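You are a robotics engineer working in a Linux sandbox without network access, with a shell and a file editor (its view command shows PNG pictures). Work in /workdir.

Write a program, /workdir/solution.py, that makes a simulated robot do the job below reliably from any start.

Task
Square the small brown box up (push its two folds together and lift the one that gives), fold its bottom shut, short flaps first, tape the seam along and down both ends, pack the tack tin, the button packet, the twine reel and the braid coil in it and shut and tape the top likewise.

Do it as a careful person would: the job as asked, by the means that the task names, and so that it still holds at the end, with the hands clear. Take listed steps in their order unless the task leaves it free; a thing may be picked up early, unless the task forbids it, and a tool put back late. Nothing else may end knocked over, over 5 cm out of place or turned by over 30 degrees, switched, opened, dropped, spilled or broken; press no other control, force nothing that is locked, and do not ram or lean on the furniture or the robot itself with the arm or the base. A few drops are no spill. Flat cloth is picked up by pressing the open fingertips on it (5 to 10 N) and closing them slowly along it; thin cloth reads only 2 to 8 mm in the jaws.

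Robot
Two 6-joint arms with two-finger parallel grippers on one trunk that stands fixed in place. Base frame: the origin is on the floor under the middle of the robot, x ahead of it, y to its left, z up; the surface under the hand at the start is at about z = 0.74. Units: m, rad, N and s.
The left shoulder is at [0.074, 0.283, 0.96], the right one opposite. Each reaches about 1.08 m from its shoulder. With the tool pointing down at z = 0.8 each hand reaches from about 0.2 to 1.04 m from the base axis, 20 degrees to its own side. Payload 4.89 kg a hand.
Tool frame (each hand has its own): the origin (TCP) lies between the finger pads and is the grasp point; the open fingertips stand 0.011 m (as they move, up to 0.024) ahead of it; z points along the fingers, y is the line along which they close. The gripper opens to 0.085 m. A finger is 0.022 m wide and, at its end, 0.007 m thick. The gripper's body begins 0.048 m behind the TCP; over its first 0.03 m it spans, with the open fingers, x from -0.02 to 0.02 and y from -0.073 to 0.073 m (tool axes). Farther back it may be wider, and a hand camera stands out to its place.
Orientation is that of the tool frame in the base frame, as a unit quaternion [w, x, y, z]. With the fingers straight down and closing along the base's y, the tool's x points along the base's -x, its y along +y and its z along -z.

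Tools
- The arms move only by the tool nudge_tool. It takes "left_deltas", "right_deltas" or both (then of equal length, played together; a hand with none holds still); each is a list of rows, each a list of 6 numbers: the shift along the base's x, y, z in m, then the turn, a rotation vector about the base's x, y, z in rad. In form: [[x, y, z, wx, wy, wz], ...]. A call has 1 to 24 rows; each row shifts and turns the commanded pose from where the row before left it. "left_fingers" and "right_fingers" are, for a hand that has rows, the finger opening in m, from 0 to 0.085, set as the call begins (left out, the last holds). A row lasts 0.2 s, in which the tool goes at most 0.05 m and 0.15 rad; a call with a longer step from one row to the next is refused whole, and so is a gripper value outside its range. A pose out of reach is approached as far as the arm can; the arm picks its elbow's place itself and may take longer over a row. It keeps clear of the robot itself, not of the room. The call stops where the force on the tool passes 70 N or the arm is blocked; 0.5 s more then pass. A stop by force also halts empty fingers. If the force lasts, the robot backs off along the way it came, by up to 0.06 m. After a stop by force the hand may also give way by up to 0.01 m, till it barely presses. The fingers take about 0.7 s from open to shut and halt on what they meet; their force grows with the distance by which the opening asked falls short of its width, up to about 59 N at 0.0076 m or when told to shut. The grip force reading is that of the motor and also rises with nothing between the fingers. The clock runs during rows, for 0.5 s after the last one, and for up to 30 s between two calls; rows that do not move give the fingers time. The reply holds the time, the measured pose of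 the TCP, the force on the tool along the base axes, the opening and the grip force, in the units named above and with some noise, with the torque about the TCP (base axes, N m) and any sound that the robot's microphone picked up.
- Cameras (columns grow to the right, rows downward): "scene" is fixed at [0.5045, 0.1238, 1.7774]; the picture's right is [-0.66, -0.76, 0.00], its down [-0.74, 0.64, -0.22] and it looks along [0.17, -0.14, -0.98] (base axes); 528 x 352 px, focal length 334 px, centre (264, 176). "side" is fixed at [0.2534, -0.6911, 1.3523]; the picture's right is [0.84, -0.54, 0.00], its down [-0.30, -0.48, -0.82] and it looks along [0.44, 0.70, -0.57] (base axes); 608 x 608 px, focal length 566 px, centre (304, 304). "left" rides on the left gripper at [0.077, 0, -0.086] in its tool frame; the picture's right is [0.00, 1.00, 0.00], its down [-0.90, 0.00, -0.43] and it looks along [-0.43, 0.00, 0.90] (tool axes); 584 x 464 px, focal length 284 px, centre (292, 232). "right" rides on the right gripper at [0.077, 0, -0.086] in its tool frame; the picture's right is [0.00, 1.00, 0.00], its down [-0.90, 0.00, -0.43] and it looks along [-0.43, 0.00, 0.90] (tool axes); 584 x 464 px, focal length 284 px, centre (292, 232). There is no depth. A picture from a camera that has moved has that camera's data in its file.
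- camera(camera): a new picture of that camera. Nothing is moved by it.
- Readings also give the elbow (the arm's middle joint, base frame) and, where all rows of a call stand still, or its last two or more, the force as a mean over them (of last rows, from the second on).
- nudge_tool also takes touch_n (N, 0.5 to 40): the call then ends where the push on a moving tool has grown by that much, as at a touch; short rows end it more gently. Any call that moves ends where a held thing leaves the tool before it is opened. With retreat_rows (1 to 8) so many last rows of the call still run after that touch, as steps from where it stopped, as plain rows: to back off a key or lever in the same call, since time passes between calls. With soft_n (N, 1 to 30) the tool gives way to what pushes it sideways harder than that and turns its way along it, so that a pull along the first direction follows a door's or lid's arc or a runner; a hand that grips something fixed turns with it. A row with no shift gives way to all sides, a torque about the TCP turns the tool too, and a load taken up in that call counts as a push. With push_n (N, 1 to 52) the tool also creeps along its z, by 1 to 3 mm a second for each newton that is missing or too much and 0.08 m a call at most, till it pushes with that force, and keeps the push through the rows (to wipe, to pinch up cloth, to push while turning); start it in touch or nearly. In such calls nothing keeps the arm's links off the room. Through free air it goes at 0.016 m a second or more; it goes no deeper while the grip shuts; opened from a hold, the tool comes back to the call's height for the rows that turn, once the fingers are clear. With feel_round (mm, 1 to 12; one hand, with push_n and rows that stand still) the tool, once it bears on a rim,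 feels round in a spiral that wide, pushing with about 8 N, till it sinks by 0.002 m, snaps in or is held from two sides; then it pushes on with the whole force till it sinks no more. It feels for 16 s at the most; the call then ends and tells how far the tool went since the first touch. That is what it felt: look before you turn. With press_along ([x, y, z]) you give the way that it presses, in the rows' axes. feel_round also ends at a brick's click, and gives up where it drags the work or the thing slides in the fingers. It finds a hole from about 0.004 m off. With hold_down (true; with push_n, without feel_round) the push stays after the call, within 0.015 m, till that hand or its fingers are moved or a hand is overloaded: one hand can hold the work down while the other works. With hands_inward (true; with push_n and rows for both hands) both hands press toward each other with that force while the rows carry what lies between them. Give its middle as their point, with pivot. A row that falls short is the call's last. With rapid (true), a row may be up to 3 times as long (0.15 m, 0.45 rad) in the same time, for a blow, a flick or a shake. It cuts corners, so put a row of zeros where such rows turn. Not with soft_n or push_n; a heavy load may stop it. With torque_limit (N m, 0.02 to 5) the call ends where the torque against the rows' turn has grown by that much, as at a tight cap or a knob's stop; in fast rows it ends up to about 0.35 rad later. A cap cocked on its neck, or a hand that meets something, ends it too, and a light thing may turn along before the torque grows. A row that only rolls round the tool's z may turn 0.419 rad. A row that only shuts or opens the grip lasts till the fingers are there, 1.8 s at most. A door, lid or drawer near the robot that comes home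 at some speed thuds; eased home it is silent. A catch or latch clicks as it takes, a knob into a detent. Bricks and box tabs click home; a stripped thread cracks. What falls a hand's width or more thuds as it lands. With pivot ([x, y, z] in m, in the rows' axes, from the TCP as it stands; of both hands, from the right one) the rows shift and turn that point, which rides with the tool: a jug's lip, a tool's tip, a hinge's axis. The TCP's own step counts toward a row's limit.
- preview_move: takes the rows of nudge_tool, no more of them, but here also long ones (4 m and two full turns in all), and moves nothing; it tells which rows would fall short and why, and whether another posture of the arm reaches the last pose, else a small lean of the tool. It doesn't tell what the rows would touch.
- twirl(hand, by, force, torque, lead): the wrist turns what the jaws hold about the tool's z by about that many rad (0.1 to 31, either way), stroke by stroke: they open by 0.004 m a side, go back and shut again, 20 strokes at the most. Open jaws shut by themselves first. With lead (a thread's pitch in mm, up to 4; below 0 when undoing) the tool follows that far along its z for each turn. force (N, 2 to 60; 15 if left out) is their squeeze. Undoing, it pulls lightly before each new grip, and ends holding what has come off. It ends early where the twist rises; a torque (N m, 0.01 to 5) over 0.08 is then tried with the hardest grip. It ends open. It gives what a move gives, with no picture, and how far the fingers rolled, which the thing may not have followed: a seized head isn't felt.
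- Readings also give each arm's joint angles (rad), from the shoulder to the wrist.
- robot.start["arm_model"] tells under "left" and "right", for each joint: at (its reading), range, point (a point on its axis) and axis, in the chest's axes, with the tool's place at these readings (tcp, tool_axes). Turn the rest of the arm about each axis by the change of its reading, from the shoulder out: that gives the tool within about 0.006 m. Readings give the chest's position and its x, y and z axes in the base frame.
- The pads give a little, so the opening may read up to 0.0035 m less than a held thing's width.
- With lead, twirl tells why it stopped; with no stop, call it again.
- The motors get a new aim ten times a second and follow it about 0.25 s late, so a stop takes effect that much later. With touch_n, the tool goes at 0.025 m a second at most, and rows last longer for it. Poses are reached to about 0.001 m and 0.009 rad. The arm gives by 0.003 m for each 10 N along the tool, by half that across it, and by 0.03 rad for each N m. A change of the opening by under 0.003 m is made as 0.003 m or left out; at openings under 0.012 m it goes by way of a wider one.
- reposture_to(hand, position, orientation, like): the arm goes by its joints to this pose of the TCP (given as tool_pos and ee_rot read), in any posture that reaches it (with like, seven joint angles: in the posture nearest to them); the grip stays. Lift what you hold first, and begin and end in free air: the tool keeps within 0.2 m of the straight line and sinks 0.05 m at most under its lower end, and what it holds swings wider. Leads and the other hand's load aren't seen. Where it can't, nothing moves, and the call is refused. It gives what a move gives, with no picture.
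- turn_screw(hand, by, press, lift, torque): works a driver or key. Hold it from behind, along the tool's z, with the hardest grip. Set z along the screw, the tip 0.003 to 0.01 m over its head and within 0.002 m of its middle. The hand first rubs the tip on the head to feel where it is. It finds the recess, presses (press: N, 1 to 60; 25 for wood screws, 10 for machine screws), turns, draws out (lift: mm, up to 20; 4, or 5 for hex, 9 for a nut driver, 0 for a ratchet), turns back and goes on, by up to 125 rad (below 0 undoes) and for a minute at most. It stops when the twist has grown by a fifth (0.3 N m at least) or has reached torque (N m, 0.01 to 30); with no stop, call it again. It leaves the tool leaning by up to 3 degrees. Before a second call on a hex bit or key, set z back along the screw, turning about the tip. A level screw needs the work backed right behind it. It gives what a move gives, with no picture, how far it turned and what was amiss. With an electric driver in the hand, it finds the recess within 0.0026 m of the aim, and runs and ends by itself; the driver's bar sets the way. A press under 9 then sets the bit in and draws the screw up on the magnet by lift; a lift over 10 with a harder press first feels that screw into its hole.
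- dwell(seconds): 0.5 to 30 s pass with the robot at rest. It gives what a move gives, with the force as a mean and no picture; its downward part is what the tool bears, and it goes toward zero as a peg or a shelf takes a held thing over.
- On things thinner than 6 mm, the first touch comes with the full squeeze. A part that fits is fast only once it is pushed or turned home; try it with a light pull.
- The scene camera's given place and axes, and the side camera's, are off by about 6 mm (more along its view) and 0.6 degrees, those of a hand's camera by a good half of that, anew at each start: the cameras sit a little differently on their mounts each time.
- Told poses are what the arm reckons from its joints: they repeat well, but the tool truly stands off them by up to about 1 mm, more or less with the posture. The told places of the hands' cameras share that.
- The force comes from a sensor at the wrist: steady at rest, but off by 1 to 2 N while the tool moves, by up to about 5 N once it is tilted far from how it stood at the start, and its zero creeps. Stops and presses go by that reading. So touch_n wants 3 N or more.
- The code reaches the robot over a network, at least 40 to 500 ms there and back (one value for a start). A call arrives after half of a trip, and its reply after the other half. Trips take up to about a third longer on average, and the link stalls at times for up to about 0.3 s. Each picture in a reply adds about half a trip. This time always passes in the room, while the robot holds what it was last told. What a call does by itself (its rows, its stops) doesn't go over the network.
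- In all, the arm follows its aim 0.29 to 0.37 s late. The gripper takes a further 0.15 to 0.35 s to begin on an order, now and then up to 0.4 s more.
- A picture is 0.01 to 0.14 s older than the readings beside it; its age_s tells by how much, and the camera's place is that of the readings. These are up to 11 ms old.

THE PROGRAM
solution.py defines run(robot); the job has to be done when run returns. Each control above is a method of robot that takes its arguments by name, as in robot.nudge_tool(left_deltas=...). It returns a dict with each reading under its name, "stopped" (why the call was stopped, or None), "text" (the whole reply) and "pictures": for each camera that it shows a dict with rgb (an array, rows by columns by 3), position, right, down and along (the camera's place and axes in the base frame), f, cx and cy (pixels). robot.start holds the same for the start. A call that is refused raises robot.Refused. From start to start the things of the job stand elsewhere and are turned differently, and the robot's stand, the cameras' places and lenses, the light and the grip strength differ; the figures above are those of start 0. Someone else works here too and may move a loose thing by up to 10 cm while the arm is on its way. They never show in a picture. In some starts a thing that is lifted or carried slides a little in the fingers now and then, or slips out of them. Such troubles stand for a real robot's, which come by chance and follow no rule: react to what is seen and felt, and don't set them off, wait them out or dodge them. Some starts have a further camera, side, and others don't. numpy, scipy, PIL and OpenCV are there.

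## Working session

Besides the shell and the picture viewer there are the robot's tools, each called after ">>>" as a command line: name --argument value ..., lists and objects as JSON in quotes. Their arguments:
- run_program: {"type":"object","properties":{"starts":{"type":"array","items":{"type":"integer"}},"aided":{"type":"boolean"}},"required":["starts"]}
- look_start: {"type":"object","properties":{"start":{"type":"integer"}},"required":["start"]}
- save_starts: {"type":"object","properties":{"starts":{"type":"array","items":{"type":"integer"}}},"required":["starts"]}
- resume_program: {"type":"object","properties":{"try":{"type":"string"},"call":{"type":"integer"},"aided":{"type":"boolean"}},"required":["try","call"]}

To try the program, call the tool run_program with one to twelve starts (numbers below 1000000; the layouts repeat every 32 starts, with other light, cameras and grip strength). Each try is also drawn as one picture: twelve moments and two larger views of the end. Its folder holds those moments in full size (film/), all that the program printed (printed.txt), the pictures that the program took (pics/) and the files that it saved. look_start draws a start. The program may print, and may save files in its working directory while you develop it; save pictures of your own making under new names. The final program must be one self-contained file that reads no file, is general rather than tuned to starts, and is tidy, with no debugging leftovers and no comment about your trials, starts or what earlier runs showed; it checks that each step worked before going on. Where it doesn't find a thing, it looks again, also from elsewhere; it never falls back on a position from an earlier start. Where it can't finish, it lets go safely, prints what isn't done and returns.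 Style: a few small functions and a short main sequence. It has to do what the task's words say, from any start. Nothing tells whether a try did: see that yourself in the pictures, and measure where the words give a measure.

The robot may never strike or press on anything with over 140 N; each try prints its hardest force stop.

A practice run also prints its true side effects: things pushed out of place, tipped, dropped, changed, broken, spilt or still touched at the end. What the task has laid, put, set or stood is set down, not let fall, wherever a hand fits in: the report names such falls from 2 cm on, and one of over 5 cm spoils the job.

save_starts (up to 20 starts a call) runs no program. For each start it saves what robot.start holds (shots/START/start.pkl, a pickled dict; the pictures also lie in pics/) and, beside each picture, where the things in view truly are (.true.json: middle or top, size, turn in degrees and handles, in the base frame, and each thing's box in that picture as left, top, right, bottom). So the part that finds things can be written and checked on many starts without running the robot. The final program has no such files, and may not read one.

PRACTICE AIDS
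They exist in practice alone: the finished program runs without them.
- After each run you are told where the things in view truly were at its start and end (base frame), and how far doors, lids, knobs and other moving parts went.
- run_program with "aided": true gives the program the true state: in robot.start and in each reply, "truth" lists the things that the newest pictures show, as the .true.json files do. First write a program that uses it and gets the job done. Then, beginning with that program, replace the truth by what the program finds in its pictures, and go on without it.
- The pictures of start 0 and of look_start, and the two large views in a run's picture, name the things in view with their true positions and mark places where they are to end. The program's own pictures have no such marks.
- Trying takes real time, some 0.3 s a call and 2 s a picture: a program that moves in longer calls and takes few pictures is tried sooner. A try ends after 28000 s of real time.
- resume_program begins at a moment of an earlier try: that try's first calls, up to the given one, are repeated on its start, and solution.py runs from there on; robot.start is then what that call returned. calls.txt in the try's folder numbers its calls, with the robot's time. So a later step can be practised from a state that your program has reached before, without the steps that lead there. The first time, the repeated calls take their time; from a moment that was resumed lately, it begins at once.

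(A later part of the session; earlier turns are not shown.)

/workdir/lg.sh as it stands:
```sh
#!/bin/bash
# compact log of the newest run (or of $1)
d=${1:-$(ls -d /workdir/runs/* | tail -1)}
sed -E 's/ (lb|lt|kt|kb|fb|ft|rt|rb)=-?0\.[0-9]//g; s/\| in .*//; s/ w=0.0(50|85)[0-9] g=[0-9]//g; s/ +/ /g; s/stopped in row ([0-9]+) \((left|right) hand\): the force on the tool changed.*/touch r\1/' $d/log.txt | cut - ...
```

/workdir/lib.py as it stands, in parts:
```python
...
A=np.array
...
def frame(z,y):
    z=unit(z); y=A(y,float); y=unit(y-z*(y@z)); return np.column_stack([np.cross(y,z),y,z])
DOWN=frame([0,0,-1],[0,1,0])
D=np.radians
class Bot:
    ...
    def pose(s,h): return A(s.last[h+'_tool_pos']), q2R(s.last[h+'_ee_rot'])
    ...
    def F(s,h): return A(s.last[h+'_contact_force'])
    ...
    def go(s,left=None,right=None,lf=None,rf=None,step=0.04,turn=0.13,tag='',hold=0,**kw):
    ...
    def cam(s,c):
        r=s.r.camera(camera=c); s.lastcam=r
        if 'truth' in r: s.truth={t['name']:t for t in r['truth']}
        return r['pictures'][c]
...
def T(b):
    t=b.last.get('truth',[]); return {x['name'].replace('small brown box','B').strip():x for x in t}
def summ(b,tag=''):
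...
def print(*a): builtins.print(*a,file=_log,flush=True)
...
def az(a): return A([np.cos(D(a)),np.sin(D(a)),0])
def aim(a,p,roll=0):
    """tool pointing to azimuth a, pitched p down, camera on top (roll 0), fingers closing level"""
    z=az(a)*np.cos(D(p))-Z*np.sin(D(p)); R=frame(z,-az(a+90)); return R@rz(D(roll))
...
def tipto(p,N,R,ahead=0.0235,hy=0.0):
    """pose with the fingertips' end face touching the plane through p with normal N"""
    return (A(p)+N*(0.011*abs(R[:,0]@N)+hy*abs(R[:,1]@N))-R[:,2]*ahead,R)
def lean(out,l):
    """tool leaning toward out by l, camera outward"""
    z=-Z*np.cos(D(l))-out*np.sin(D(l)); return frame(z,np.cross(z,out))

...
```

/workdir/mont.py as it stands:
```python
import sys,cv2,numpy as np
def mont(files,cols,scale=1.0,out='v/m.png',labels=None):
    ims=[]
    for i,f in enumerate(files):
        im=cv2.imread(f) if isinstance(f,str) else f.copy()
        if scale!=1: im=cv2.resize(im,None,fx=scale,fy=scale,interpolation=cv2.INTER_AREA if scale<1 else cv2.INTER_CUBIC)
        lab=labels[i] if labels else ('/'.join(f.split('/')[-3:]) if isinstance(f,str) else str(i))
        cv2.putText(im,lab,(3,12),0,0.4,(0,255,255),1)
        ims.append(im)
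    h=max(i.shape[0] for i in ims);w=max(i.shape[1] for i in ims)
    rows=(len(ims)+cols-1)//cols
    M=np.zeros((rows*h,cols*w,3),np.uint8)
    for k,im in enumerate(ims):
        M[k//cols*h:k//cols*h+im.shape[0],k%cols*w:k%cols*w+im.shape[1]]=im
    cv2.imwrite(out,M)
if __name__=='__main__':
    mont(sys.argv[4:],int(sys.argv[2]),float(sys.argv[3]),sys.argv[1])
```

View /workdir/v/a.png

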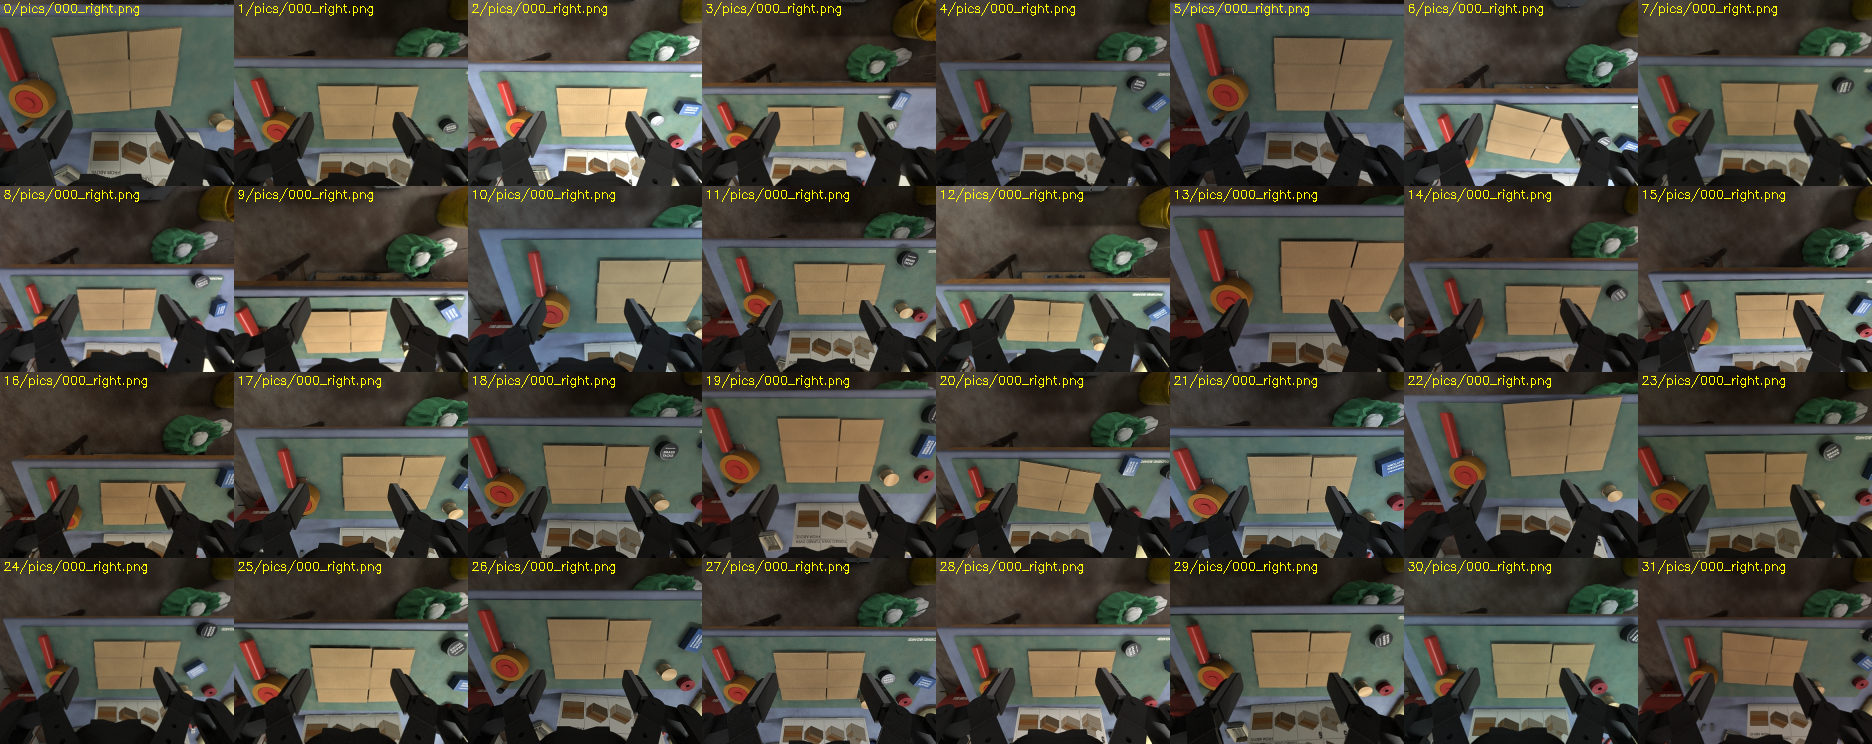

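```bash
cd /workdir; for r in 020 021 022; do echo == $r; W=210 ./lg.sh runs/${r}_start5 | sed -E 's/p=\[[^]]*\] err=\[[^]]*\]\/[0-9.]+//g; s/\| B .*//; s/w=0.0[0-9]+ g=[0-9]+//g' | head -34; done; tail -n +4 runs/021_start5/solution.py
```

```text
== 020
 TR kb=-1.3 kw=95.5 rw=84.5 lw=84.5 
t=85.9 | l  F=[ 0.5 -0.3 -0.5]  | r  F=[-0.9 0. -0.3] 
t=87.5 | l  F=[ 0.6 -0.4 -0.3]  | r  F=[-0.7 -0.5 0.3] 
 TR rw=84.5 lw=84.5 kb=-1.3 kw=95.5 
t=89.3 30.0 | l  F=[-3.1 2.2 -0.7]  | r  F=[ 2.9 -3.3 -0.6] 
 TR rb=25.1 lb=34.2 kb=-1.3 rw=89.6 lw=89.6 kw=90.4 
t=91.0 60.0 | l  F=[-0.6 1.3 1.1]  | r  F=[ 1.4 -1.8 3.2] 
 TR rb=51.7 lb=62.6 kb=-1.3 rw=89.5 lw=89.5 kw=90.5 
t=92.8 90.0 | l  F=[-1.2 1. 2.6]  | r  F=[-1.3 -0.2 5.3] 
 TR rb=84.4 lb=86.3 kb=-1.3 rw=89.4 lw=89.4 kw=90.6 
t=94.6 110.0 | l  F=[-0.1 0.2 2.6]  | r  F=[ 1.5 -1.2 5.1] 
 TR rb=108.6 lb=102.4 rw=89.4 kb=-1.3 lw=89.4 kw=90.6 
t=96.3 125.0 | l  F=[ 0.6 -1.2 2.1]  | r  F=[-0.2 -0.1 3.9] 
 TR rb=128.5 lb=114.6 rw=89.4 lw=89.4 kb=-1.3 kw=90.6 
t=98.1 135.0 | l  F=[ 1.2 -2.2 0.9]  | r  F=[-0.2 1.1 3.8] 
 TR rb=139.9 lb=123.1 rw=89.4 lw=89.4 kw=90.6 kb=-1.3 
t=100.4 70.0 | l  F=[ 0.1 -0.3 -0.6]  | r  F=[-0.1 -0.1 0. ] 
 TR rb=75.3 lb=71.8 kb=-1.3 rw=89.4 lw=89.4 kw=90.6 
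t=101.8 | l  F=[ 0.2 -0.7 -0.9]  | r  F=[-0.3 -0.6 -1.4] 
 TR kb=-1.3 lb=66.3 rb=75.3 rw=89.4 lw=89.4 kw=90.6 
t=106.2 | l  F=[ 0.7 -0.9 -1.5]  | r  F=[-0.4 -0.4 -1.2] 
t=107.8 | l  F=[ 0.9 -1.2 -1.6]  | r  F=[-0.8 0.7 -1.8] 
 TR kb=-1.3 lb=66.3 kw=90.6 lw=89.4 rb=75.3 rw=89.4 
t=109.7 30.0 | l  F=[40.7 38.9 2.8]  | r  F=[-40.2 -38.8 16.6] 
 TR fb=8.0 kb=7.6 lb=66.7 kw=90.0 lw=89.9 rb=75.3 rw=90.0 ft=-1.6 kt=2.3 
t=110.8 60.0 | l  F=[ 4.9 2. -0.6]  | r  F=[-4.1 -3.4 1.2]  STOP: stopped in row 3 (right h
 TR fb=7.8 kb=6.8 lb=66.9 kw=89.9 lw=90.1 rb=75.3 rw=90.1 ft=-1.2 kt=2.2 
t=111.9 90.0 | l  F=[3.5 3.7 2.7]  | r  F=[-4. -6. -1.8]  STOP: stopped in row 3 (right han
 TR fb=7.2 kb=7.5 lb=67.1 kw=90.1 lw=89.8 rb=75.3 rw=89.8 kt=1.5 
t=113.0 97.0 | l  F=[10.8 12.2 11.3]  | r  F=[-10.3 -15.2 -1.9]  STOP: stopped in row 3 (right
 TR fb=6.1 kb=9.2 lb=67.3 kw=90.7 lw=89.3 rb=75.3 rw=89.3 kt=-7.5 
t=114.3 20.0 | l  F=[3.1 3.1 1. ]  | r  F=[-4.7 -3.8 1.1]  STOP: stopped in row 3 (left hand
 TR fb=6.4 kb=8.5 lb=67.5 kw=90.5 lw=89.5 rb=75.3 rw=89.5 kt=6.6 
t=115.9 | l  F=[ 5. 4.1 -1.5]  | r  F=[-3.9 -4.4 -2.8] 
== 021
 TR rb=51.7 lb=62.6 kb=-1.3 rw=89.5 lw=89.5 kw=90.5 
90 0 (85.7, 84.4, np.float64(5.0)) 5.0 rest (52.7, 47.7, np.float64(-0.1))
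90 5 (85.1, 85.9, np.float64(5.2)) 4.6 rest (52.0, 49.9, np.float64(-0.5))
90 25 (86.1, 86.2, np.float64(4.7)) 5.0 rest (52.4, 50.5, np.float64(-0.7))
125 0 (116.1, 122.0, np.float64(4.9)) 4.9 rest (60.3, 63.4, np.float64(0.1))
125 5 (117.1, 122.0, np.float64(4.3)) 4.0 rest (69.3, 72.4, np.float64(0.2))
125 25 (118.2, 122.7, np.float64(4.1)) 3.8 rest (70.9, 73.8, np.float64(0.2))
145 0 (135.7, 142.5, np.float64(3.4)) 3.4 rest (75.9, 79.4, np.float64(-0.8))
145 10 (136.1, 142.0, np.float64(2.8)) 2.7 rest (82.2, 85.8, np.float64(-0.7))
160 0 (150.5, 157.2, np.float64(2.4)) 2.4 rest (86.0, 89.8, np.float64(-0.3))
160 10 (151.7, 157.3, np.float64(1.1)) 0.5 rest (92.0, 95.6, np.float64(0.5))
 TR lb=92.0 rb=95.6 rw=88.9 kb=-1.3 lw=88.9 kw=91.1 
== 022
 TR lb=92.0 rb=95.6 rw=88.9 kb=-1.3 lw=88.9 kw=91.1 
t=246.8 | l  F=[ 0.2 -0.4 -0.7]  | r  F=[-0.4 -0.6 -0.9] 
t=251.0 | l  F=[ 0.7 -1. -1.5]  | r  F=[-0.1 -0.4 -1.3] 
t=252.5 | l  F=[ 0.7 -0.9 -1.4]  | r  F=[ 0.2 -0.8 0.1] 
 TR kb=-1.3 lb=92.0 kw=91.1 lw=88.9 rb=95.6 rw=88.9 
t=254.3 30.0 | l  F=[ 6.2 4.3 -1.7]  | r  F=[-5.2 -5.1 -1.1] 
 TR fb=31.4 kb=24.5 lb=92.0 kw=91.3 lw=88.7 rb=95.5 rw=88.7 
t=256.1 60.0 | l  F=[3.1 0.3 6.1]  | r  F=[-1.4 -0.9 6.8] 
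 TR fb=55.7 kb=46.6 lb=92.0 lw=89.1 kw=90.9 rb=95.5 rw=89.1 ft=2.1 
t=257.8 90.0 | l  F=[3.8 1. 4.3]  | r  F=[-3.6 -1.4 6. ] 
 TR lb=92.0 fb=81.5 kb=81.9 lw=89.1 kw=90.9 rb=95.5 ft=1.8 rw=89.1 
t=259.6 95.0 | l  F=[4. 0.6 4. ]  | r  F=[-3.6 -2.2 5.4] 
 TR lb=92.0 fb=85.8 kb=85.5 lw=89.2 kw=90.9 rb=95.5 ft=1.7 rw=89.2 
t=267.0 40.0 | l  F=[ 0.7 -1.3 -2. ]  | r  F=[-0.4 0.2 -0.9] 
 TR fb=49.7 kb=49.6 lb=92.0 kw=90.7 lw=89.3 rb=95.5 rw=89.3 ft=1.6 
t=269.9 | l  F=[ 1.3 -1.1 -1.3] | r  F=[ 0.2 -0.7 -0.8] 
 TR lb=92.0 kb=49.6 fb=49.7 lw=89.3 rb=95.5 kw=90.7 rw=89.3 ft=1.6 
t=272.3 | l  F=[ 1.1 -0.9 7.8] 
 TR lb=92.0 kb=65.6 fb=70.0 lw=89.2 kw=90.8 rb=95.5 rw=89.2 ft=1.3 
t=274.8 | l  F=[ 2.2 -2.6 13.2] 
 TR lb=92.0 lw=89.3 kb=89.1 fb=89.7 kw=90.7 rb=95.5 ft=1.3 rw=89.3 
t=281.4 | r  F=[ 0. -0.9 0.9] 
t=283.3 | r  F=[ 1. -0.5 -0.4] 
t=285.5 | r  F=[-1. -0.1 1. ] 
t=288.1 | r  F=[-0.7 -0.3 -3.8] 
t=292.5 | r  F=[ 0. -0.6 -5.1] 
 GUN {'centre': [0.729, -0.604, 1.073], 'yaw': 0.0, 'tilt': 0, 'foot_top_z': [1.042, 1.103], 'handles': [[0.636, -0.621, 1.073]]} tq [0.02, 0.25, -0.01]
t=307.2 | r  F=[-1.9 -0.1 -7. ] 
 GUN {'centre': [0.83, -0.398, 1.033], 'yaw': 135.0, 'tilt': 90, 'foot_top_z': [0.871, 1.195], 'handles': [[0.829, -0.398, 1.128]]} tq [0.43, -0.26, -0.11]
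[-0.466, 0.829, 0.0, 1.522, 3.917, 0.309, 0.169]
t=309.4 | r  F=[-2.2 1. -6.3] 
 GUN {'centre': [0.808, -0.377, 1.0], 'yaw': 135.0, 'tilt': 90, 'foot_top_z': [0.838, 1.162], 'handles': [[0.807, -0.377, 1.095]]} tq [0.37, -0.2, -0.25]
t=311.7 | r  F=[-1.2 0. -6.2]  STOP: touch r7
 GUN {'centre': [0.796, -0.367, 1.0], 'yaw': 135.0, 'tilt': 90, 'foot_top_z': [0.839, 1.162], 'handles': [[0.795, -0.365, 1.096]]} tq [0.24, -0.26, -0.15]
def run(robot):
    b=Bot(robot); summ(b); b.log=lambda *a:0
    C=A([0.663,-0.237,0]); n=az(45); t=az(135)
    def flap(out,d,zh,a,l,r=0.045):
        a=D(a); N=np.cos(a)*out+np.sin(a)*Z
        p=C+out*d+Z*zh+r*(np.cos(a)*Z-np.sin(a)*out)+0.004*N
        return tipto(p,N,lean(out,l))
    def both(a0,a1,l=8):
        angs=np.linspace(a0,a1,7)
        b.go(left=[flap(t,0.1,0.909,a,l) for a in angs],right=[flap(-t,0.1,0.909,a,l) for a in angs],hold=1)
        x=T(b); return x['B left bottom flap']['now'],x['B right bottom flap']['now'],b.F('right')[2]
    both(40,50)
    for a,w in((90,0),(90,5),(90,25),(125,0),(125,5),(125,25),(145,0),(145,10),(160,0),(160,10)):
        r=both(55,a)
        if w: b.last=robot.dwell(seconds=w)
        print(a,w,r,b.F('right')[2],'rest',both(a,50))
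    b.last=robot.dwell(seconds=20); summ(b)
```

```bash
cd /workdir; tail -3 runs/017_start5/calls.txt; tail -14 runs/017_start5/log.txt | cut -c1-200 | grep -i "inside\|^B \["; cat > solution.py <<'E'
import sys,os
sys.path.insert(0,'/workdir')
from lib import *
def run(robot):
    b=Bot(robot); summ(b)
    C=A([0.6725,-0.246,0]); n=az(45); t=az(135)
    def flap(out,d,zh,a,R,side,r=0.05,o=0):
        a=D(a); N=side*(np.cos(a)*out+np.sin(a)*Z)
        p=C+o+out*d+Z*zh+r*(np.cos(a)*Z-np.sin(a)*out)+0.002*N
        return tipto(p,N,R,hy=0.007)
    up=lambda q,h,o=0:(q[0]+Z*h+o,q[1])
    def both(angs,side=-1,l=8):
        b.go(left=[flap(t,0.1,0.909,a,lean(t,l),side) for a in angs],right=[flap(-t,0.1,0.909,a,lean(-t,l),side) for a in angs],hold=1,tag=str(angs[-1]),touch_n=20); summ(b)
    L,R=flap(t,0.1,0.909,20,lean(t,8),-1),flap(-t,0.1,0.909,20,lean(-t,8),-1)
    b.go(left=up(L,0.1),right=up(R,0.1),lf=0.0,rf=0.0)
    b.go(left=L,right=R,hold=1); summ(b)
    for a0,a1 in((20,-15),(-15,-45),(-45,-75),(-75,-100),(-100,-125)):
        both(np.linspace(a0,a1,5)[1:])
        if b.last['stopped']: break
    b.cam('side'); robot.dwell(seconds=5)
    both(np.linspace(a1,0,7)[1:])
    b.go(left=up(b.cmd['left'],0.12),right=up(b.cmd['right'],0.12)); summ(b); b.cam('side')
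E
```

```text
39 79.1 s nudge_tool
40 79.2 s camera
41 79.4 s camera
B [0.617, -0.292, 0.865] -45.0 90 None
```

>>> resume_program --try "runs/017_start5" --call 41 --aided true

```text
start 5: the program ran to its end; ended at 111 s after 13 calls; force stops 0; side effects: none; picture: runs/025_start5/film.png
truly, at the start (base frame, m): small brown box middle [0.725, -0.21, 0.748], turned -90.0 degrees; tack tin middle [0.617, 0.068, 0.761], turned 115.0 degrees; small brown box inside top [0.683, -0.21, 0.819], turned -90.0 degrees; button packet middle [0.72, 0.11, 0.761], turned -90.0 degrees; twine reel middle [0.845, 0.021, 0.765], turned 82.0 degrees; braid coil middle [0.867, 0.107, 0.758], turned -62.0 degrees; small brown box back wall middle [0.725, -0.35, 0.757], turned to 178.0 degrees (shut 90.0, open 0.0); small brown box back bottom flap middle [0.641, -0.35, 0.757], turned to 0.0 degrees (shut 90.0, open 0.0); small brown box back top flap middle [0.809, -0.35, 0.757], turned to 0.0 degrees (shut 90.0, open 0.0); packing board middle [0.73, -0.28, 0.743], turned -90.0 degrees; red tape gun middle [0.728, -0.605, 0.775], turned 0.0 degrees; small brown box front bottom flap middle [0.641, -0.21, 0.748], turned to 0.0 degrees (shut 90.0, open 0.0); small brown box left wall middle [0.725, -0.18, 0.754], turned to 2.0 degrees (shut 90.0, open 0.0); small brown box left bottom flap middle [0.645, -0.18, 0.754], turned to 0.0 degrees (shut 90.0, open 0.0); small brown box front top flap middle [0.809, -0.21, 0.748], turned to 0.0 degrees (shut 90.0, open 0.0); small brown box left top flap middle [0.805, -0.18, 0.754], turned to 0.0 degrees (shut 90.0, open 0.0)
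truly, at the end (base frame, m): small brown box middle [0.623, -0.298, 0.865], turned -44.0 degrees; tack tin middle [0.617, 0.068, 0.761], turned 115.0 degrees; small brown box inside top [0.673, -0.246, 0.907], turned -44.0 degrees; button packet middle [0.72, 0.11, 0.761], turned -90.0 degrees; twine reel middle [0.845, 0.021, 0.765], turned 82.0 degrees; braid coil middle [0.867, 0.107, 0.758], turned -62.0 degrees; small brown box left bottom flap middle [0.579, -0.153, 0.92], turned to -71.8 degrees (shut 90.0, open 0.0); small brown box back bottom flap middle [0.728, -0.199, 0.949], turned to -1.3 degrees (shut 90.0, open 0.0); small brown box front bottom flap middle [0.623, -0.298, 0.949], turned to 0.1 degrees (shut 90.0, open 0.0); small brown box right bottom flap middle [0.772, -0.345, 0.918], turned to -74.9 degrees (shut 90.0, open 0.0); small brown box left wall middle [0.602, -0.178, 0.865], turned to 87.0 degrees (shut 90.0, open 0.0); small brown box right wall middle [0.749, -0.319, 0.865], turned to 87.0 degrees (shut 90.0, open 0.0); small brown box back wall middle [0.728, -0.199, 0.865], turned to 93.0 degrees (shut 90.0, open 0.0); small brown box right top flap middle [0.748, -0.319, 0.785], turned to -0.0 degrees (shut 90.0, open 0.0); small brown box left top flap middle [0.602, -0.178, 0.785], turned to 0.0 degrees (shut 90.0, open 0.0); small brown box back top flap middle [0.728, -0.199, 0.781], turned to 0.1 degrees (shut 90.0, open 0.0)
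truly, parts that move: small brown box back wall turns from 90 (shut) to 0 (open) degrees: 178 at the start, 93 to 178 on the way, 93 at the end; small brown box back bottom flap turns from 90 (shut) to 0 (open) degrees: 0 at the start, -1.3 to 0 on the way, -1.3 at the end; small brown box back top flap turns from 90 (shut) to 0 (open) degrees: 0 at the start, 0 to 0.1 on the way, 0.1 at the end; small brown box front bottom flap turns from 90 (shut) to 0 (open) degrees: 0 at the start, 0 to 0.1 on the way, 0.1 at the end; small brown box left wall turns from 90 (shut) to 0 (open) degrees: 2 at the start, 2 to 87 on the way, 87 at the end; small brown box left bottom flap turns from 90 (shut) to 0 (open) degrees: 0 at the start, -122.2 to 0 on the way, -71.8 at the end; small brown box front top flap turns from 90 (shut) to 0 (open) degrees: 0 at the start, 0 to 0.4 on the way, 0.4 at the end; small brown box left top flap turns from 90 (shut) to 0 (open) degrees: 0 at the start, 0 to 0 on the way, 0 at the end
```

```bash
cd /workdir; W=210 ./lg.sh | sed -E 's/p=\[[^]]*\] err=\[[^]]*\]\/[0-9.]+//g; s/w=0.0[0-9]+ g=[0-9]+//g'; python3 mont.py v/a.png 2 1.0 $(ls $(ls -d runs/* | tail -1)/pics/*side.png | tail -2)
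```

```text
 TR kb=-1.3 kw=95.5 rw=84.5 lw=84.5 | B [0.617, -0.292, 0.865] yaw -45.0 tilt 90 
t=85.9 | l  F=[ 0.1 0.2 -0.1]  | r  F=[-0.3 0. -0.2] 
t=87.5 | l  F=[ 0.6 -0.2 -0.3]  | r  F=[-0.7 -0.8 0.7] 
 TR kb=-1.3 rw=84.5 lw=84.5 kw=95.5 | B [0.617, -0.292, 0.865] yaw -45.0 tilt 90 
t=89.7 -15.0 | l  F=[ 3.1 -3.7 -1. ]  | r  F=[-2.2 3. -0.9] 
 TR rb=-11.4 lb=-11.5 rw=84.6 lw=84.6 kb=-1.3 kw=95.4 | B [0.617, -0.293, 0.867] yaw -44.0 tilt 90 
t=91.8 -45.0 | l  F=[ 2.8 -3.5 1.1]  | r  F=[-3. 2.3 1.7] 
 TR rb=-39.2 lb=-43.9 rw=87.0 lw=87.0 kb=-1.3 kw=93.0 | B [0.623, -0.297, 0.865] yaw -44.0 tilt 90 
t=94.0 -75.0 | l  F=[ 2.7 -1.5 2.6]  | r  F=[-2.1 1.2 1.6] 
 TR rb=-72.4 lb=-74.5 rw=87.0 lw=87.0 kb=-1.3 kw=93.0 | B [0.623, -0.298, 0.865] yaw -44.0 tilt 90 
t=96.0 -100.0 | l  F=[ 1. -0.7 3. ]  | r  F=[-0.4 0.4 4.4] 
 TR rb=-98.6 lb=-97.8 rw=87.0 lw=87.0 kb=-1.3 kw=93.0 | B [0.623, -0.298, 0.865] yaw -44.0 tilt 90 
t=97.7 -125.0 | l  F=[-0.1 -0.6 4.3]  | r  F=[ 0.7 -1.3 4.8] 
 TR rb=-126.7 lb=-121.7 rw=87.0 lw=87.0 kb=-1.3 kw=93.0 | B [0.623, -0.298, 0.865] yaw -44.0 tilt 90 
t=109.1 0.0 | l  F=[-0.2 0.3 -0.2]  | r  F=[-0.2 -0.5 -0.7] 
 TR lb=-71.8 rb=-74.9 kb=-1.3 lw=87.0 rw=87.0 kw=93.0 | B [0.623, -0.298, 0.865] yaw -44.0 tilt 90 
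t=110.7 | l  F=[ 0.2 0.2 -0.8]  | r  F=[-0.7 -0.2 -1.8] 
 TR lb=-71.8 kb=-1.3 rb=-74.9 lw=87.0 rw=87.0 kw=93.0 | B [0.623, -0.298, 0.865] yaw -44.0 tilt 90 
```

View /workdir/v/a.png

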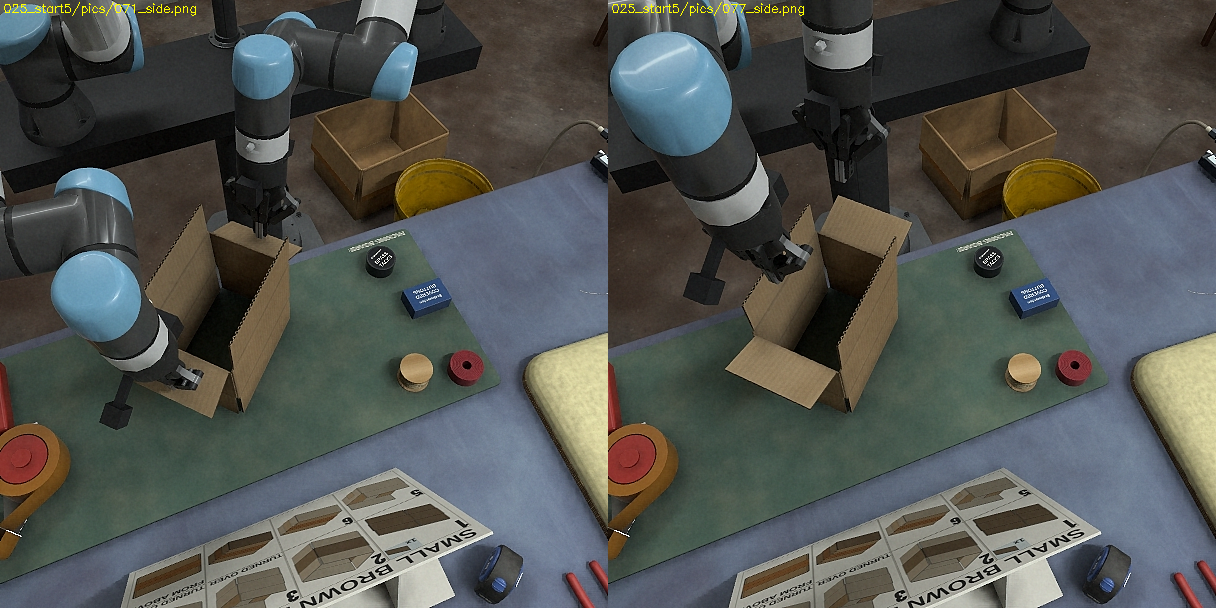

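```bash
cd /workdir; tail -1 runs/025_start5/calls.txt
cat > solution.py <<'E'
import sys,os
sys.path.insert(0,'/workdir')
from lib import *
def run(robot):
    b=Bot(robot); summ(b); lg=b.log; b.log=lambda *a:0
    up=lambda q,h,o=0:(q[0]+Z*h+o,q[1])
    b.go(left=(A([0.55,0.2,1.1]),DOWN))
    def box():
        x=T(b)['B']; return A(x['centre'])*[1,1,0],az(x['yaw']+90),az(x['yaw']+180)
    top=0.984
    def probe(R,d,tag):
        E,n,t=box(); p=E-n*d
        b.go(right=(p+Z*(top+0.03),R),rf=0.055)
        b.go(right=(p+Z*(top-0.028),R),touch_n=3,step=0.01)
        s=b.last['stopped'] or b.go(right=(p+Z*(top-0.125),R),touch_n=3,step=0.005)
        P=b.pose('right')[0]; print(tag,d,'behind TCP %.4f'%(top-P[2]) if s else 'free',b.F('right'),'moved',np.round((box()[0]-E)*1000))
        b.go(right=(p+Z*(top+0.03),R))
    E,n,t=box()
    Rc=frame(-Z,np.cross(-Z,n))
    for d in(0.03,0.05,0.07,0.09,0.1,0.11): probe(Rc,d,'cam')
    for d in(0.028,0.04,0.05,0.06): probe(frame(-Z,np.cross(-Z,-n)),d,'bb')
    for d in(0.05,0.058,0.065,0.072): probe(frame(-Z,n),d,'y')
    b.log=lg
    E,n,t=box(); C=E+0.07*n
    def flap(out,a,l=8):
        a=D(a); N=np.cos(a)*out+np.sin(a)*Z; r=np.interp(a,[0,0.6],[0.07,0.05])
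        p=C+out*0.1+Z*0.909+r*(np.cos(a)*Z-np.sin(a)*out)+0.002*N
        if a<0.3: p=p-Z*0.012; N=out
        return tipto(p,N,lean(out,l))
    def both(angs):
        b.go(left=[flap(t,a) for a in angs],right=[flap(-t,a) for a in angs],hold=1,tag=str(angs[-1]),touch_n=20); summ(b)
    L,R=flap(t,-74),flap(-t,-74)
    b.go(left=up(L,0.15,0.02*t),right=up(R,0.15,-0.02*t),lf=0,rf=0)
    b.go(left=up(L,0,0.02*t),right=up(R,0,-0.02*t))
    for a0,a1 in((-74,-45),(-45,0),(0,60),(60,110),(110,146)): both(np.linspace(a0,a1,7))
    robot.dwell(seconds=10)
    both(np.linspace(146,60,7))
E
```

```text
54 110.8 s camera
```

>>> resume_program --try "runs/025_start5" --call 54 --aided true

```text
start 5: the program ran to its end; ended at 303 s after 68 calls; force stops 0; side effects: none; picture: runs/026_start5/film.png
truly, at the start (base frame, m): small brown box middle [0.725, -0.21, 0.748], turned -90.0 degrees; tack tin middle [0.617, 0.068, 0.761], turned 115.0 degrees; small brown box inside top [0.683, -0.21, 0.819], turned -90.0 degrees; button packet middle [0.72, 0.11, 0.761], turned -90.0 degrees; twine reel middle [0.845, 0.021, 0.765], turned 82.0 degrees; braid coil middle [0.867, 0.107, 0.758], turned -62.0 degrees; small brown box back wall middle [0.725, -0.35, 0.757], turned to 178.0 degrees (shut 90.0, open 0.0); small brown box back bottom flap middle [0.641, -0.35, 0.757], turned to 0.0 degrees (shut 90.0, open 0.0); small brown box back top flap middle [0.809, -0.35, 0.757], turned to 0.0 degrees (shut 90.0, open 0.0); packing board middle [0.73, -0.28, 0.743], turned -90.0 degrees; red tape gun middle [0.728, -0.605, 0.775], turned 0.0 degrees; small brown box front bottom flap middle [0.641, -0.21, 0.748], turned to 0.0 degrees (shut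 90.0, open 0.0); small brown box left wall middle [0.725, -0.18, 0.754], turned to 2.0 degrees (shut 90.0, open 0.0); small brown box left bottom flap middle [0.645, -0.18, 0.754], turned to 0.0 degrees (shut 90.0, open 0.0); small brown box front top flap middle [0.809, -0.21, 0.748], turned to 0.0 degrees (shut 90.0, open 0.0); small brown box left top flap middle [0.805, -0.18, 0.754], turned to 0.0 degrees (shut 90.0, open 0.0)
truly, at the end (base frame, m): small brown box middle [0.633, -0.28, 0.865], turned -46.0 degrees; tack tin middle [0.617, 0.068, 0.761], turned 115.0 degrees; small brown box inside top [0.685, -0.23, 0.907], turned -46.0 degrees; button packet middle [0.72, 0.11, 0.761], turned -90.0 degrees; twine reel middle [0.845, 0.021, 0.765], turned 82.0 degrees; braid coil middle [0.867, 0.107, 0.758], turned -62.0 degrees; small brown box right bottom flap middle [0.734, -0.279, 0.914], turned to 83.1 degrees (shut 90.0, open 0.0); small brown box left bottom flap middle [0.64, -0.186, 0.911], turned to 87.6 degrees (shut 90.0, open 0.0); small brown box front bottom flap middle [0.633, -0.281, 0.949], turned to -1.5 degrees (shut 90.0, open 0.0); small brown box back bottom flap middle [0.741, -0.184, 0.949], turned to -1.5 degrees (shut 90.0, open 0.0); small brown box left wall middle [0.616, -0.159, 0.865], turned to 87.2 degrees (shut 90.0, open 0.0); small brown box right wall middle [0.758, -0.305, 0.865], turned to 87.2 degrees (shut 90.0, open 0.0); small brown box back wall middle [0.741, -0.185, 0.865], turned to 92.8 degrees (shut 90.0, open 0.0); small brown box left top flap middle [0.616, -0.159, 0.785], turned to 0.0 degrees (shut 90.0, open 0.0); small brown box right top flap middle [0.758, -0.305, 0.785], turned to -0.0 degrees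 (shut 90.0, open 0.0); small brown box front top flap middle [0.633, -0.28, 0.781], turned to 0.5 degrees (shut 90.0, open 0.0)
truly, parts that move: small brown box back wall turns from 90 (shut) to 0 (open) degrees: 178 at the start, 92.8 to 178 on the way, 92.8 at the end; small brown box back bottom flap turns from 90 (shut) to 0 (open) degrees: 0 at the start, -1.5 to 0 on the way, -1.5 at the end; small brown box back top flap turns from 90 (shut) to 0 (open) degrees: 0 at the start, 0 to 1.4 on the way, 1.4 at the end; small brown box front bottom flap turns from 90 (shut) to 0 (open) degrees: 0 at the start, -1.5 to 1.6 on the way, -1.5 at the end; small brown box left wall turns from 90 (shut) to 0 (open) degrees: 2 at the start, 2 to 87.2 on the way, 87.2 at the end; small brown box left bottom flap turns from 90 (shut) to 0 (open) degrees: 0 at the start, -122.2 to 145.1 on the way, 87.6 at the end; small brown box front top flap turns from 90 (shut) to 0 (open) degrees: 0 at the start, 0 to 0.6 on the way, 0.5 at the end; small brown box left top flap turns from 90 (shut) to 0 (open) degrees: 0 at the start, 0 to 0 on the way, 0 at the end
```

```bash
cd /workdir; W=210 ./lg.sh | sed -E 's/p=\[[^]]*\] err=\[[^]]*\]\/[0-9.]+//g; s/w=0.0[0-9]+ g=[0-9]+//g'
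```

```text
 TR lb=-71.8 kb=-1.3 rb=-74.9 lw=87.0 rw=87.0 kw=93.0 | B [0.623, -0.298, 0.865] yaw -44.0 tilt 90 
cam 0.03 behind TCP 0.1019 [-1.1 -0.1 0.8] moved [0. 1. 0.]
cam 0.05 behind TCP 0.1099 [-0.1 -1.4 0.1] moved [ 0. -1. 0.]
cam 0.07 behind TCP 0.0898 [ 0.2 0.1 -0.2] moved [0. 0. 0.]
cam 0.09 behind TCP 0.1192 [ 0.1 -0.8 0.4] moved [4. 6. 0.]
cam 0.1 free [ 1.1 -0.6 0.4] moved [0. 0. 0.]
cam 0.11 free [0.3 0.2 0.6] moved [0. 0. 0.]
bb 0.028 behind TCP 0.1016 [ 0.5 -0.5 2. ] moved [0. 0. 0.]
bb 0.04 behind TCP 0.0835 [-0.1 -0.5 -0.3] moved [0. 0. 0.]
bb 0.05 behind TCP 0.0835 [ 0.2 -1. 0.9] moved [0. 0. 0.]
bb 0.06 free [ 0.3 -0.7 0.2] moved [0. 0. 0.]
y 0.05 behind TCP 0.0220 [-0.2 -0.5 0.3] moved [0. 0. 0.]
y 0.058 free [-0.6 -1. 0. ] moved [7. 8. 0.]
y 0.065 free [ 0.1 -0.8 0.7] moved [2. 3. 0.]
y 0.072 free [-0.6 0.5 0.2] moved [0. 0. 0.]
t=270.7 | l  F=[ 0.4 0.1 -0.3]  | r  F=[-0.5 -1.3 0.3] 
t=272.3 | l  F=[ 0.6 -0.2 0.3]  | r  F=[-0.3 -0.3 0.6] 
t=275.5 -45.0 | l  F=[-0.2 1.1 -0.6]  | r  F=[ 0.4 -1.6 -0.1] 
 TR lb=-42.3 rb=-45.1 lw=85.5 rw=85.5 fb=1.5 kb=-1.3 kw=94.5 | B [0.63, -0.277, 0.865] yaw -44.0 tilt 90 
t=279.0 0.0 | l  F=[-0.6 0.6 -0.5]  | r  F=[ 1.2 -1.4 -0.8] 
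 TR lb=-2.1 rb=7.2 lw=85.6 rw=85.6 kb=-1.3 fb=1.5 kw=94.4 | B [0.632, -0.279, 0.867] yaw -46.0 tilt 90 
t=282.9 60.0 | l  F=[-1.3 2.4 1.7]  | r  F=[ 0.4 -2.3 0.9] 
 TR lb=58.9 rb=60.6 kb=-1.3 lw=86.4 rw=86.4 kw=93.6 | B [0.633, -0.28, 0.865] yaw -46.0 tilt 90 
t=285.8 110.0 | l  F=[0. 0.2 3.8]  | r  F=[ 0.2 -1.8 3.5] 
 TR lb=107.3 rb=103.4 lw=87.2 rw=87.2 kb=-1.5 fb=-1.5 kw=92.8 | B [0.634, -0.28, 0.865] yaw -46.0 tilt 90 
t=288.1 146.0 | l  F=[ 1.7 -1.5 2.9]  | r  F=[-1.4 0.6 3.8] 
 TR lb=144.8 rb=137.7 lw=87.2 rw=87.2 kw=92.8 kb=-1.5 fb=-1.5 | B [0.634, -0.28, 0.865] yaw -46.0 tilt 90 
t=302.8 60.0 | l  F=[ 0.6 -0.3 -0.7]  | r  F=[-0.1 -1.3 -0.1] 
 TR rb=83.1 lb=87.6 fb=-1.5 kb=-1.5 lw=87.2 rw=87.2 kw=92.8 | B [0.633, -0.28, 0.865] yaw -46.0 tilt 90 
```

```bash
cd /workdir; tail -1 runs/026_start5/calls.txt
cat > solution.py <<'E'
import sys,os
sys.path.insert(0,'/workdir')
from lib import *
def run(robot):
    b=Bot(robot); summ(b)
    C=A([0.687,-0.2325,0]); n=az(43.5); t=az(133.5)
    up=lambda q,h,o=0:(q[0]+Z*h+o,q[1])
    b.go(left=up(b.cmd['left'],0.1),right=up(b.cmd['right'],0.1))
    RL=aim(-45,50,180); RR=lean(-n,35)
    def lg(out,a,R,r=0.055):
        a=D(a); N=np.cos(a)*out+np.sin(a)*Z
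        return tipto(C+out*0.07+Z*0.913+r*(np.cos(a)*Z-np.sin(a)*out)+0.002*N,N,R,hy=0.007)
    L,R=lg(n,-15,RL),lg(-n,-15,RR)
    b.go(left=[up(L,0.1,t*0.05),up(L,0.1)],right=[up(R,0.1,-t*0.12),up(R,0.1)],lf=0.0)
    b.go(left=L,right=R,hold=1); summ(b)
    a0=-15
    for a1 in (10,17,24,31,38,45,55,70):
        angs=np.linspace(a0,a1,3); a0=a1
        s=b.go(left=[lg(n,a,RL) for a in angs],right=[lg(-n,a,RR) for a in angs],hold=2,tag=str(a1)); summ(b)
        if s or np.linalg.norm(b.F('right'))>40: break
E
```

```text
122 302.8 s nudge_tool
```

>>> resume_program --try "runs/026_start5" --call 122 --aided true

```text
start 5: the program ran to its end; ended at 324 s after 11 calls; force stops 0; side effects: trim carton back bottom is still touched; trim carton front bottom is still touched; picture: runs/027_start5/film.png
truly, at the start (base frame, m): small brown box middle [0.725, -0.21, 0.748], turned -90.0 degrees; tack tin middle [0.617, 0.068, 0.761], turned 115.0 degrees; small brown box inside top [0.683, -0.21, 0.819], turned -90.0 degrees; button packet middle [0.72, 0.11, 0.761], turned -90.0 degrees; twine reel middle [0.845, 0.021, 0.765], turned 82.0 degrees; braid coil middle [0.867, 0.107, 0.758], turned -62.0 degrees; small brown box back wall middle [0.725, -0.35, 0.757], turned to 178.0 degrees (shut 90.0, open 0.0); small brown box back bottom flap middle [0.641, -0.35, 0.757], turned to 0.0 degrees (shut 90.0, open 0.0); small brown box back top flap middle [0.809, -0.35, 0.757], turned to 0.0 degrees (shut 90.0, open 0.0); packing board middle [0.73, -0.28, 0.743], turned -90.0 degrees; red tape gun middle [0.728, -0.605, 0.775], turned 0.0 degrees; small brown box front bottom flap middle [0.641, -0.21, 0.748], turned to 0.0 degrees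 (shut 90.0, open 0.0); small brown box left wall middle [0.725, -0.18, 0.754], turned to 2.0 degrees (shut 90.0, open 0.0); small brown box left bottom flap middle [0.645, -0.18, 0.754], turned to 0.0 degrees (shut 90.0, open 0.0); small brown box front top flap middle [0.809, -0.21, 0.748], turned to 0.0 degrees (shut 90.0, open 0.0); small brown box left top flap middle [0.805, -0.18, 0.754], turned to 0.0 degrees (shut 90.0, open 0.0)
truly, at the end (base frame, m): small brown box middle [0.621, -0.298, 0.864], turned -44.0 degrees; tack tin middle [0.617, 0.068, 0.761], turned 115.0 degrees; small brown box inside top [0.671, -0.247, 0.907], turned -44.0 degrees; button packet middle [0.72, 0.11, 0.761], turned -90.0 degrees; twine reel middle [0.845, 0.021, 0.765], turned 82.0 degrees; braid coil middle [0.867, 0.107, 0.758], turned -62.0 degrees; small brown box back bottom flap middle [0.705, -0.218, 0.936], turned to 50.3 degrees (shut 90.0, open 0.0); small brown box front bottom flap middle [0.645, -0.274, 0.922], turned to 74.8 degrees (shut 90.0, open 0.0); small brown box left bottom flap middle [0.624, -0.203, 0.91], turned to 89.1 degrees (shut 90.0, open 0.0); small brown box right bottom flap middle [0.72, -0.294, 0.91], turned to 88.2 degrees (shut 90.0, open 0.0); small brown box back wall middle [0.724, -0.198, 0.865], turned to 91.7 degrees (shut 90.0, open 0.0); small brown box left wall middle [0.6, -0.177, 0.865], turned to 88.3 degrees (shut 90.0, open 0.0); small brown box right wall middle [0.745, -0.319, 0.865], turned to 88.3 degrees (shut 90.0, open 0.0); small brown box front top flap middle [0.625, -0.294, 0.781], turned to 8.4 degrees (shut 90.0, open 0.0); small brown box back top flap middle [0.724, -0.199, 0.781], turned to 1.1 degrees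 (shut 90.0, open 0.0); small brown box left top flap middle [0.6, -0.177, 0.785], turned to 0.0 degrees (shut 90.0, open 0.0)
truly, parts that move: small brown box back wall turns from 90 (shut) to 0 (open) degrees: 178 at the start, 91.5 to 178 on the way, 91.7 at the end; small brown box back bottom flap turns from 90 (shut) to 0 (open) degrees: 0 at the start, -1.5 to 50.3 on the way, 50.3 at the end; small brown box back top flap turns from 90 (shut) to 0 (open) degrees: 0 at the start, 0 to 1.4 on the way, 1.1 at the end; small brown box front bottom flap turns from 90 (shut) to 0 (open) degrees: 0 at the start, -1.5 to 74.8 on the way, 74.8 at the end; small brown box left wall turns from 90 (shut) to 0 (open) degrees: 2 at the start, 2 to 88.5 on the way, 88.3 at the end; small brown box left bottom flap turns from 90 (shut) to 0 (open) degrees: 0 at the start, -71.8 to 145.1 on the way, 89.1 at the end; small brown box front top flap turns from 90 (shut) to 0 (open) degrees: 0 at the start, 0 to 8.4 on the way, 8.4 at the end; small brown box left top flap turns from 90 (shut) to 0 (open) degrees: 0 at the start, 0 to 0 on the way, 0 at the end
```

```bash
cd /workdir; W=210 ./lg.sh | sed -E 's/p=\[[^]]*\] err=\[[^]]*\]\/[0-9.]+//g; s/w=0.0[0-9]+ g=[0-9]+//g'
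```

```text
 TR rb=83.1 lb=87.6 fb=-1.5 kb=-1.5 lw=87.2 rw=87.2 kw=92.8 | B [0.633, -0.28, 0.865] yaw -46.0 tilt 90 
t=304.1 | l  F=[ 0.1 -0.1 0.2]  | r  F=[ 0.3 -1.3 -0.3] 
t=308.5 | l  F=[ 0.6 -1.1 -1.6]  | r  F=[ 0.3 -0.3 -1.3] 
t=310.0 | l  F=[ 1.2 -0.9 -1.2]  | r  F=[ 0.3 -0.4 -1.3] 
 TR kb=-1.5 fb=-1.5 kw=92.8 lb=87.6 rb=83.1 lw=87.2 rw=87.2 kt=1.1 | B [0.633, -0.28, 0.865] yaw -46.0 tilt 90 
t=311.8 10 | l  F=[ 5.2 3.3 -1.9]  | r  F=[-3.7 -4.7 -1.3] 
 TR kb=11.6 fb=13.5 lb=87.5 kw=91.8 rb=83.5 lw=88.3 rw=88.3 kt=1.1 | B [0.631, -0.282, 0.869] yaw -46.0 tilt 90 
t=313.5 17 | l  F=[ 5.7 3.8 -2.2]  | r  F=[-4.4 -5.1 -1.7] 
 TR fb=24.8 kb=14.0 lb=87.5 kw=91.5 rb=83.6 lw=88.5 rw=88.5 kt=1.1 | B [0.627, -0.286, 0.873] yaw -46.0 tilt 91 
t=315.3 24 | l  F=[ 4.8 3.4 -1.8]  | r  F=[-3.4 -4.6 -1.4] 
 TR kb=13.9 fb=34.3 lb=87.5 rb=83.6 kw=91.6 lw=88.4 rw=88.4 kt=1.1 | B [0.628, -0.288, 0.865] yaw -46.0 tilt 88 
t=317.1 31 | l  F=[ 4.9 4. -0.1]  | r  F=[-3.3 -3.5 1. ] 
 TR kb=13.4 fb=42.3 lb=87.7 rb=84.1 kw=91.8 lw=88.2 rw=88.2 kt=1.1 ft=3.6 | B [0.624, -0.294, 0.865] yaw -45.0 tilt 88 
t=318.9 38 | l  F=[5.5 3.4 0.4]  | r  F=[-2.8 -3.7 1.1] 
 TR kb=16.9 fb=50.4 lb=88.1 rb=85.4 kw=91.8 lw=88.2 rw=88.2 kt=1.1 ft=6.4 | B [0.621, -0.297, 0.865] yaw -45.0 tilt 89 
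t=320.6 45 | l  F=[4.9 3.7 0.7]  | r  F=[-3.9 -3.1 1.1] 
 TR kb=24.2 fb=56.0 lb=88.3 rb=86.2 kw=91.7 lw=88.3 rw=88.3 kt=1.1 ft=6.7 | B [0.621, -0.297, 0.865] yaw -45.0 tilt 89 
t=322.4 55 | l  F=[4.9 3.8 1.6]  | r  F=[-3.6 -3.1 0.7] 
 TR kb=34.1 fb=65.2 lb=88.7 rb=87.2 kw=91.7 lw=88.3 rw=88.3 ft=8.1 kt=1.1 | B [0.621, -0.298, 0.864] yaw -44.0 tilt 90 
t=324.1 70 | l  F=[5.5 0.8 5. ]  | r  F=[-2.4 -2.7 2. ] 
 TR kb=50.3 fb=74.8 lb=89.1 rb=88.2 kw=91.7 lw=88.3 rw=88.3 ft=8.4 kt=1.1 | B [0.621, -0.298, 0.864] yaw -44.0 tilt 90 
```

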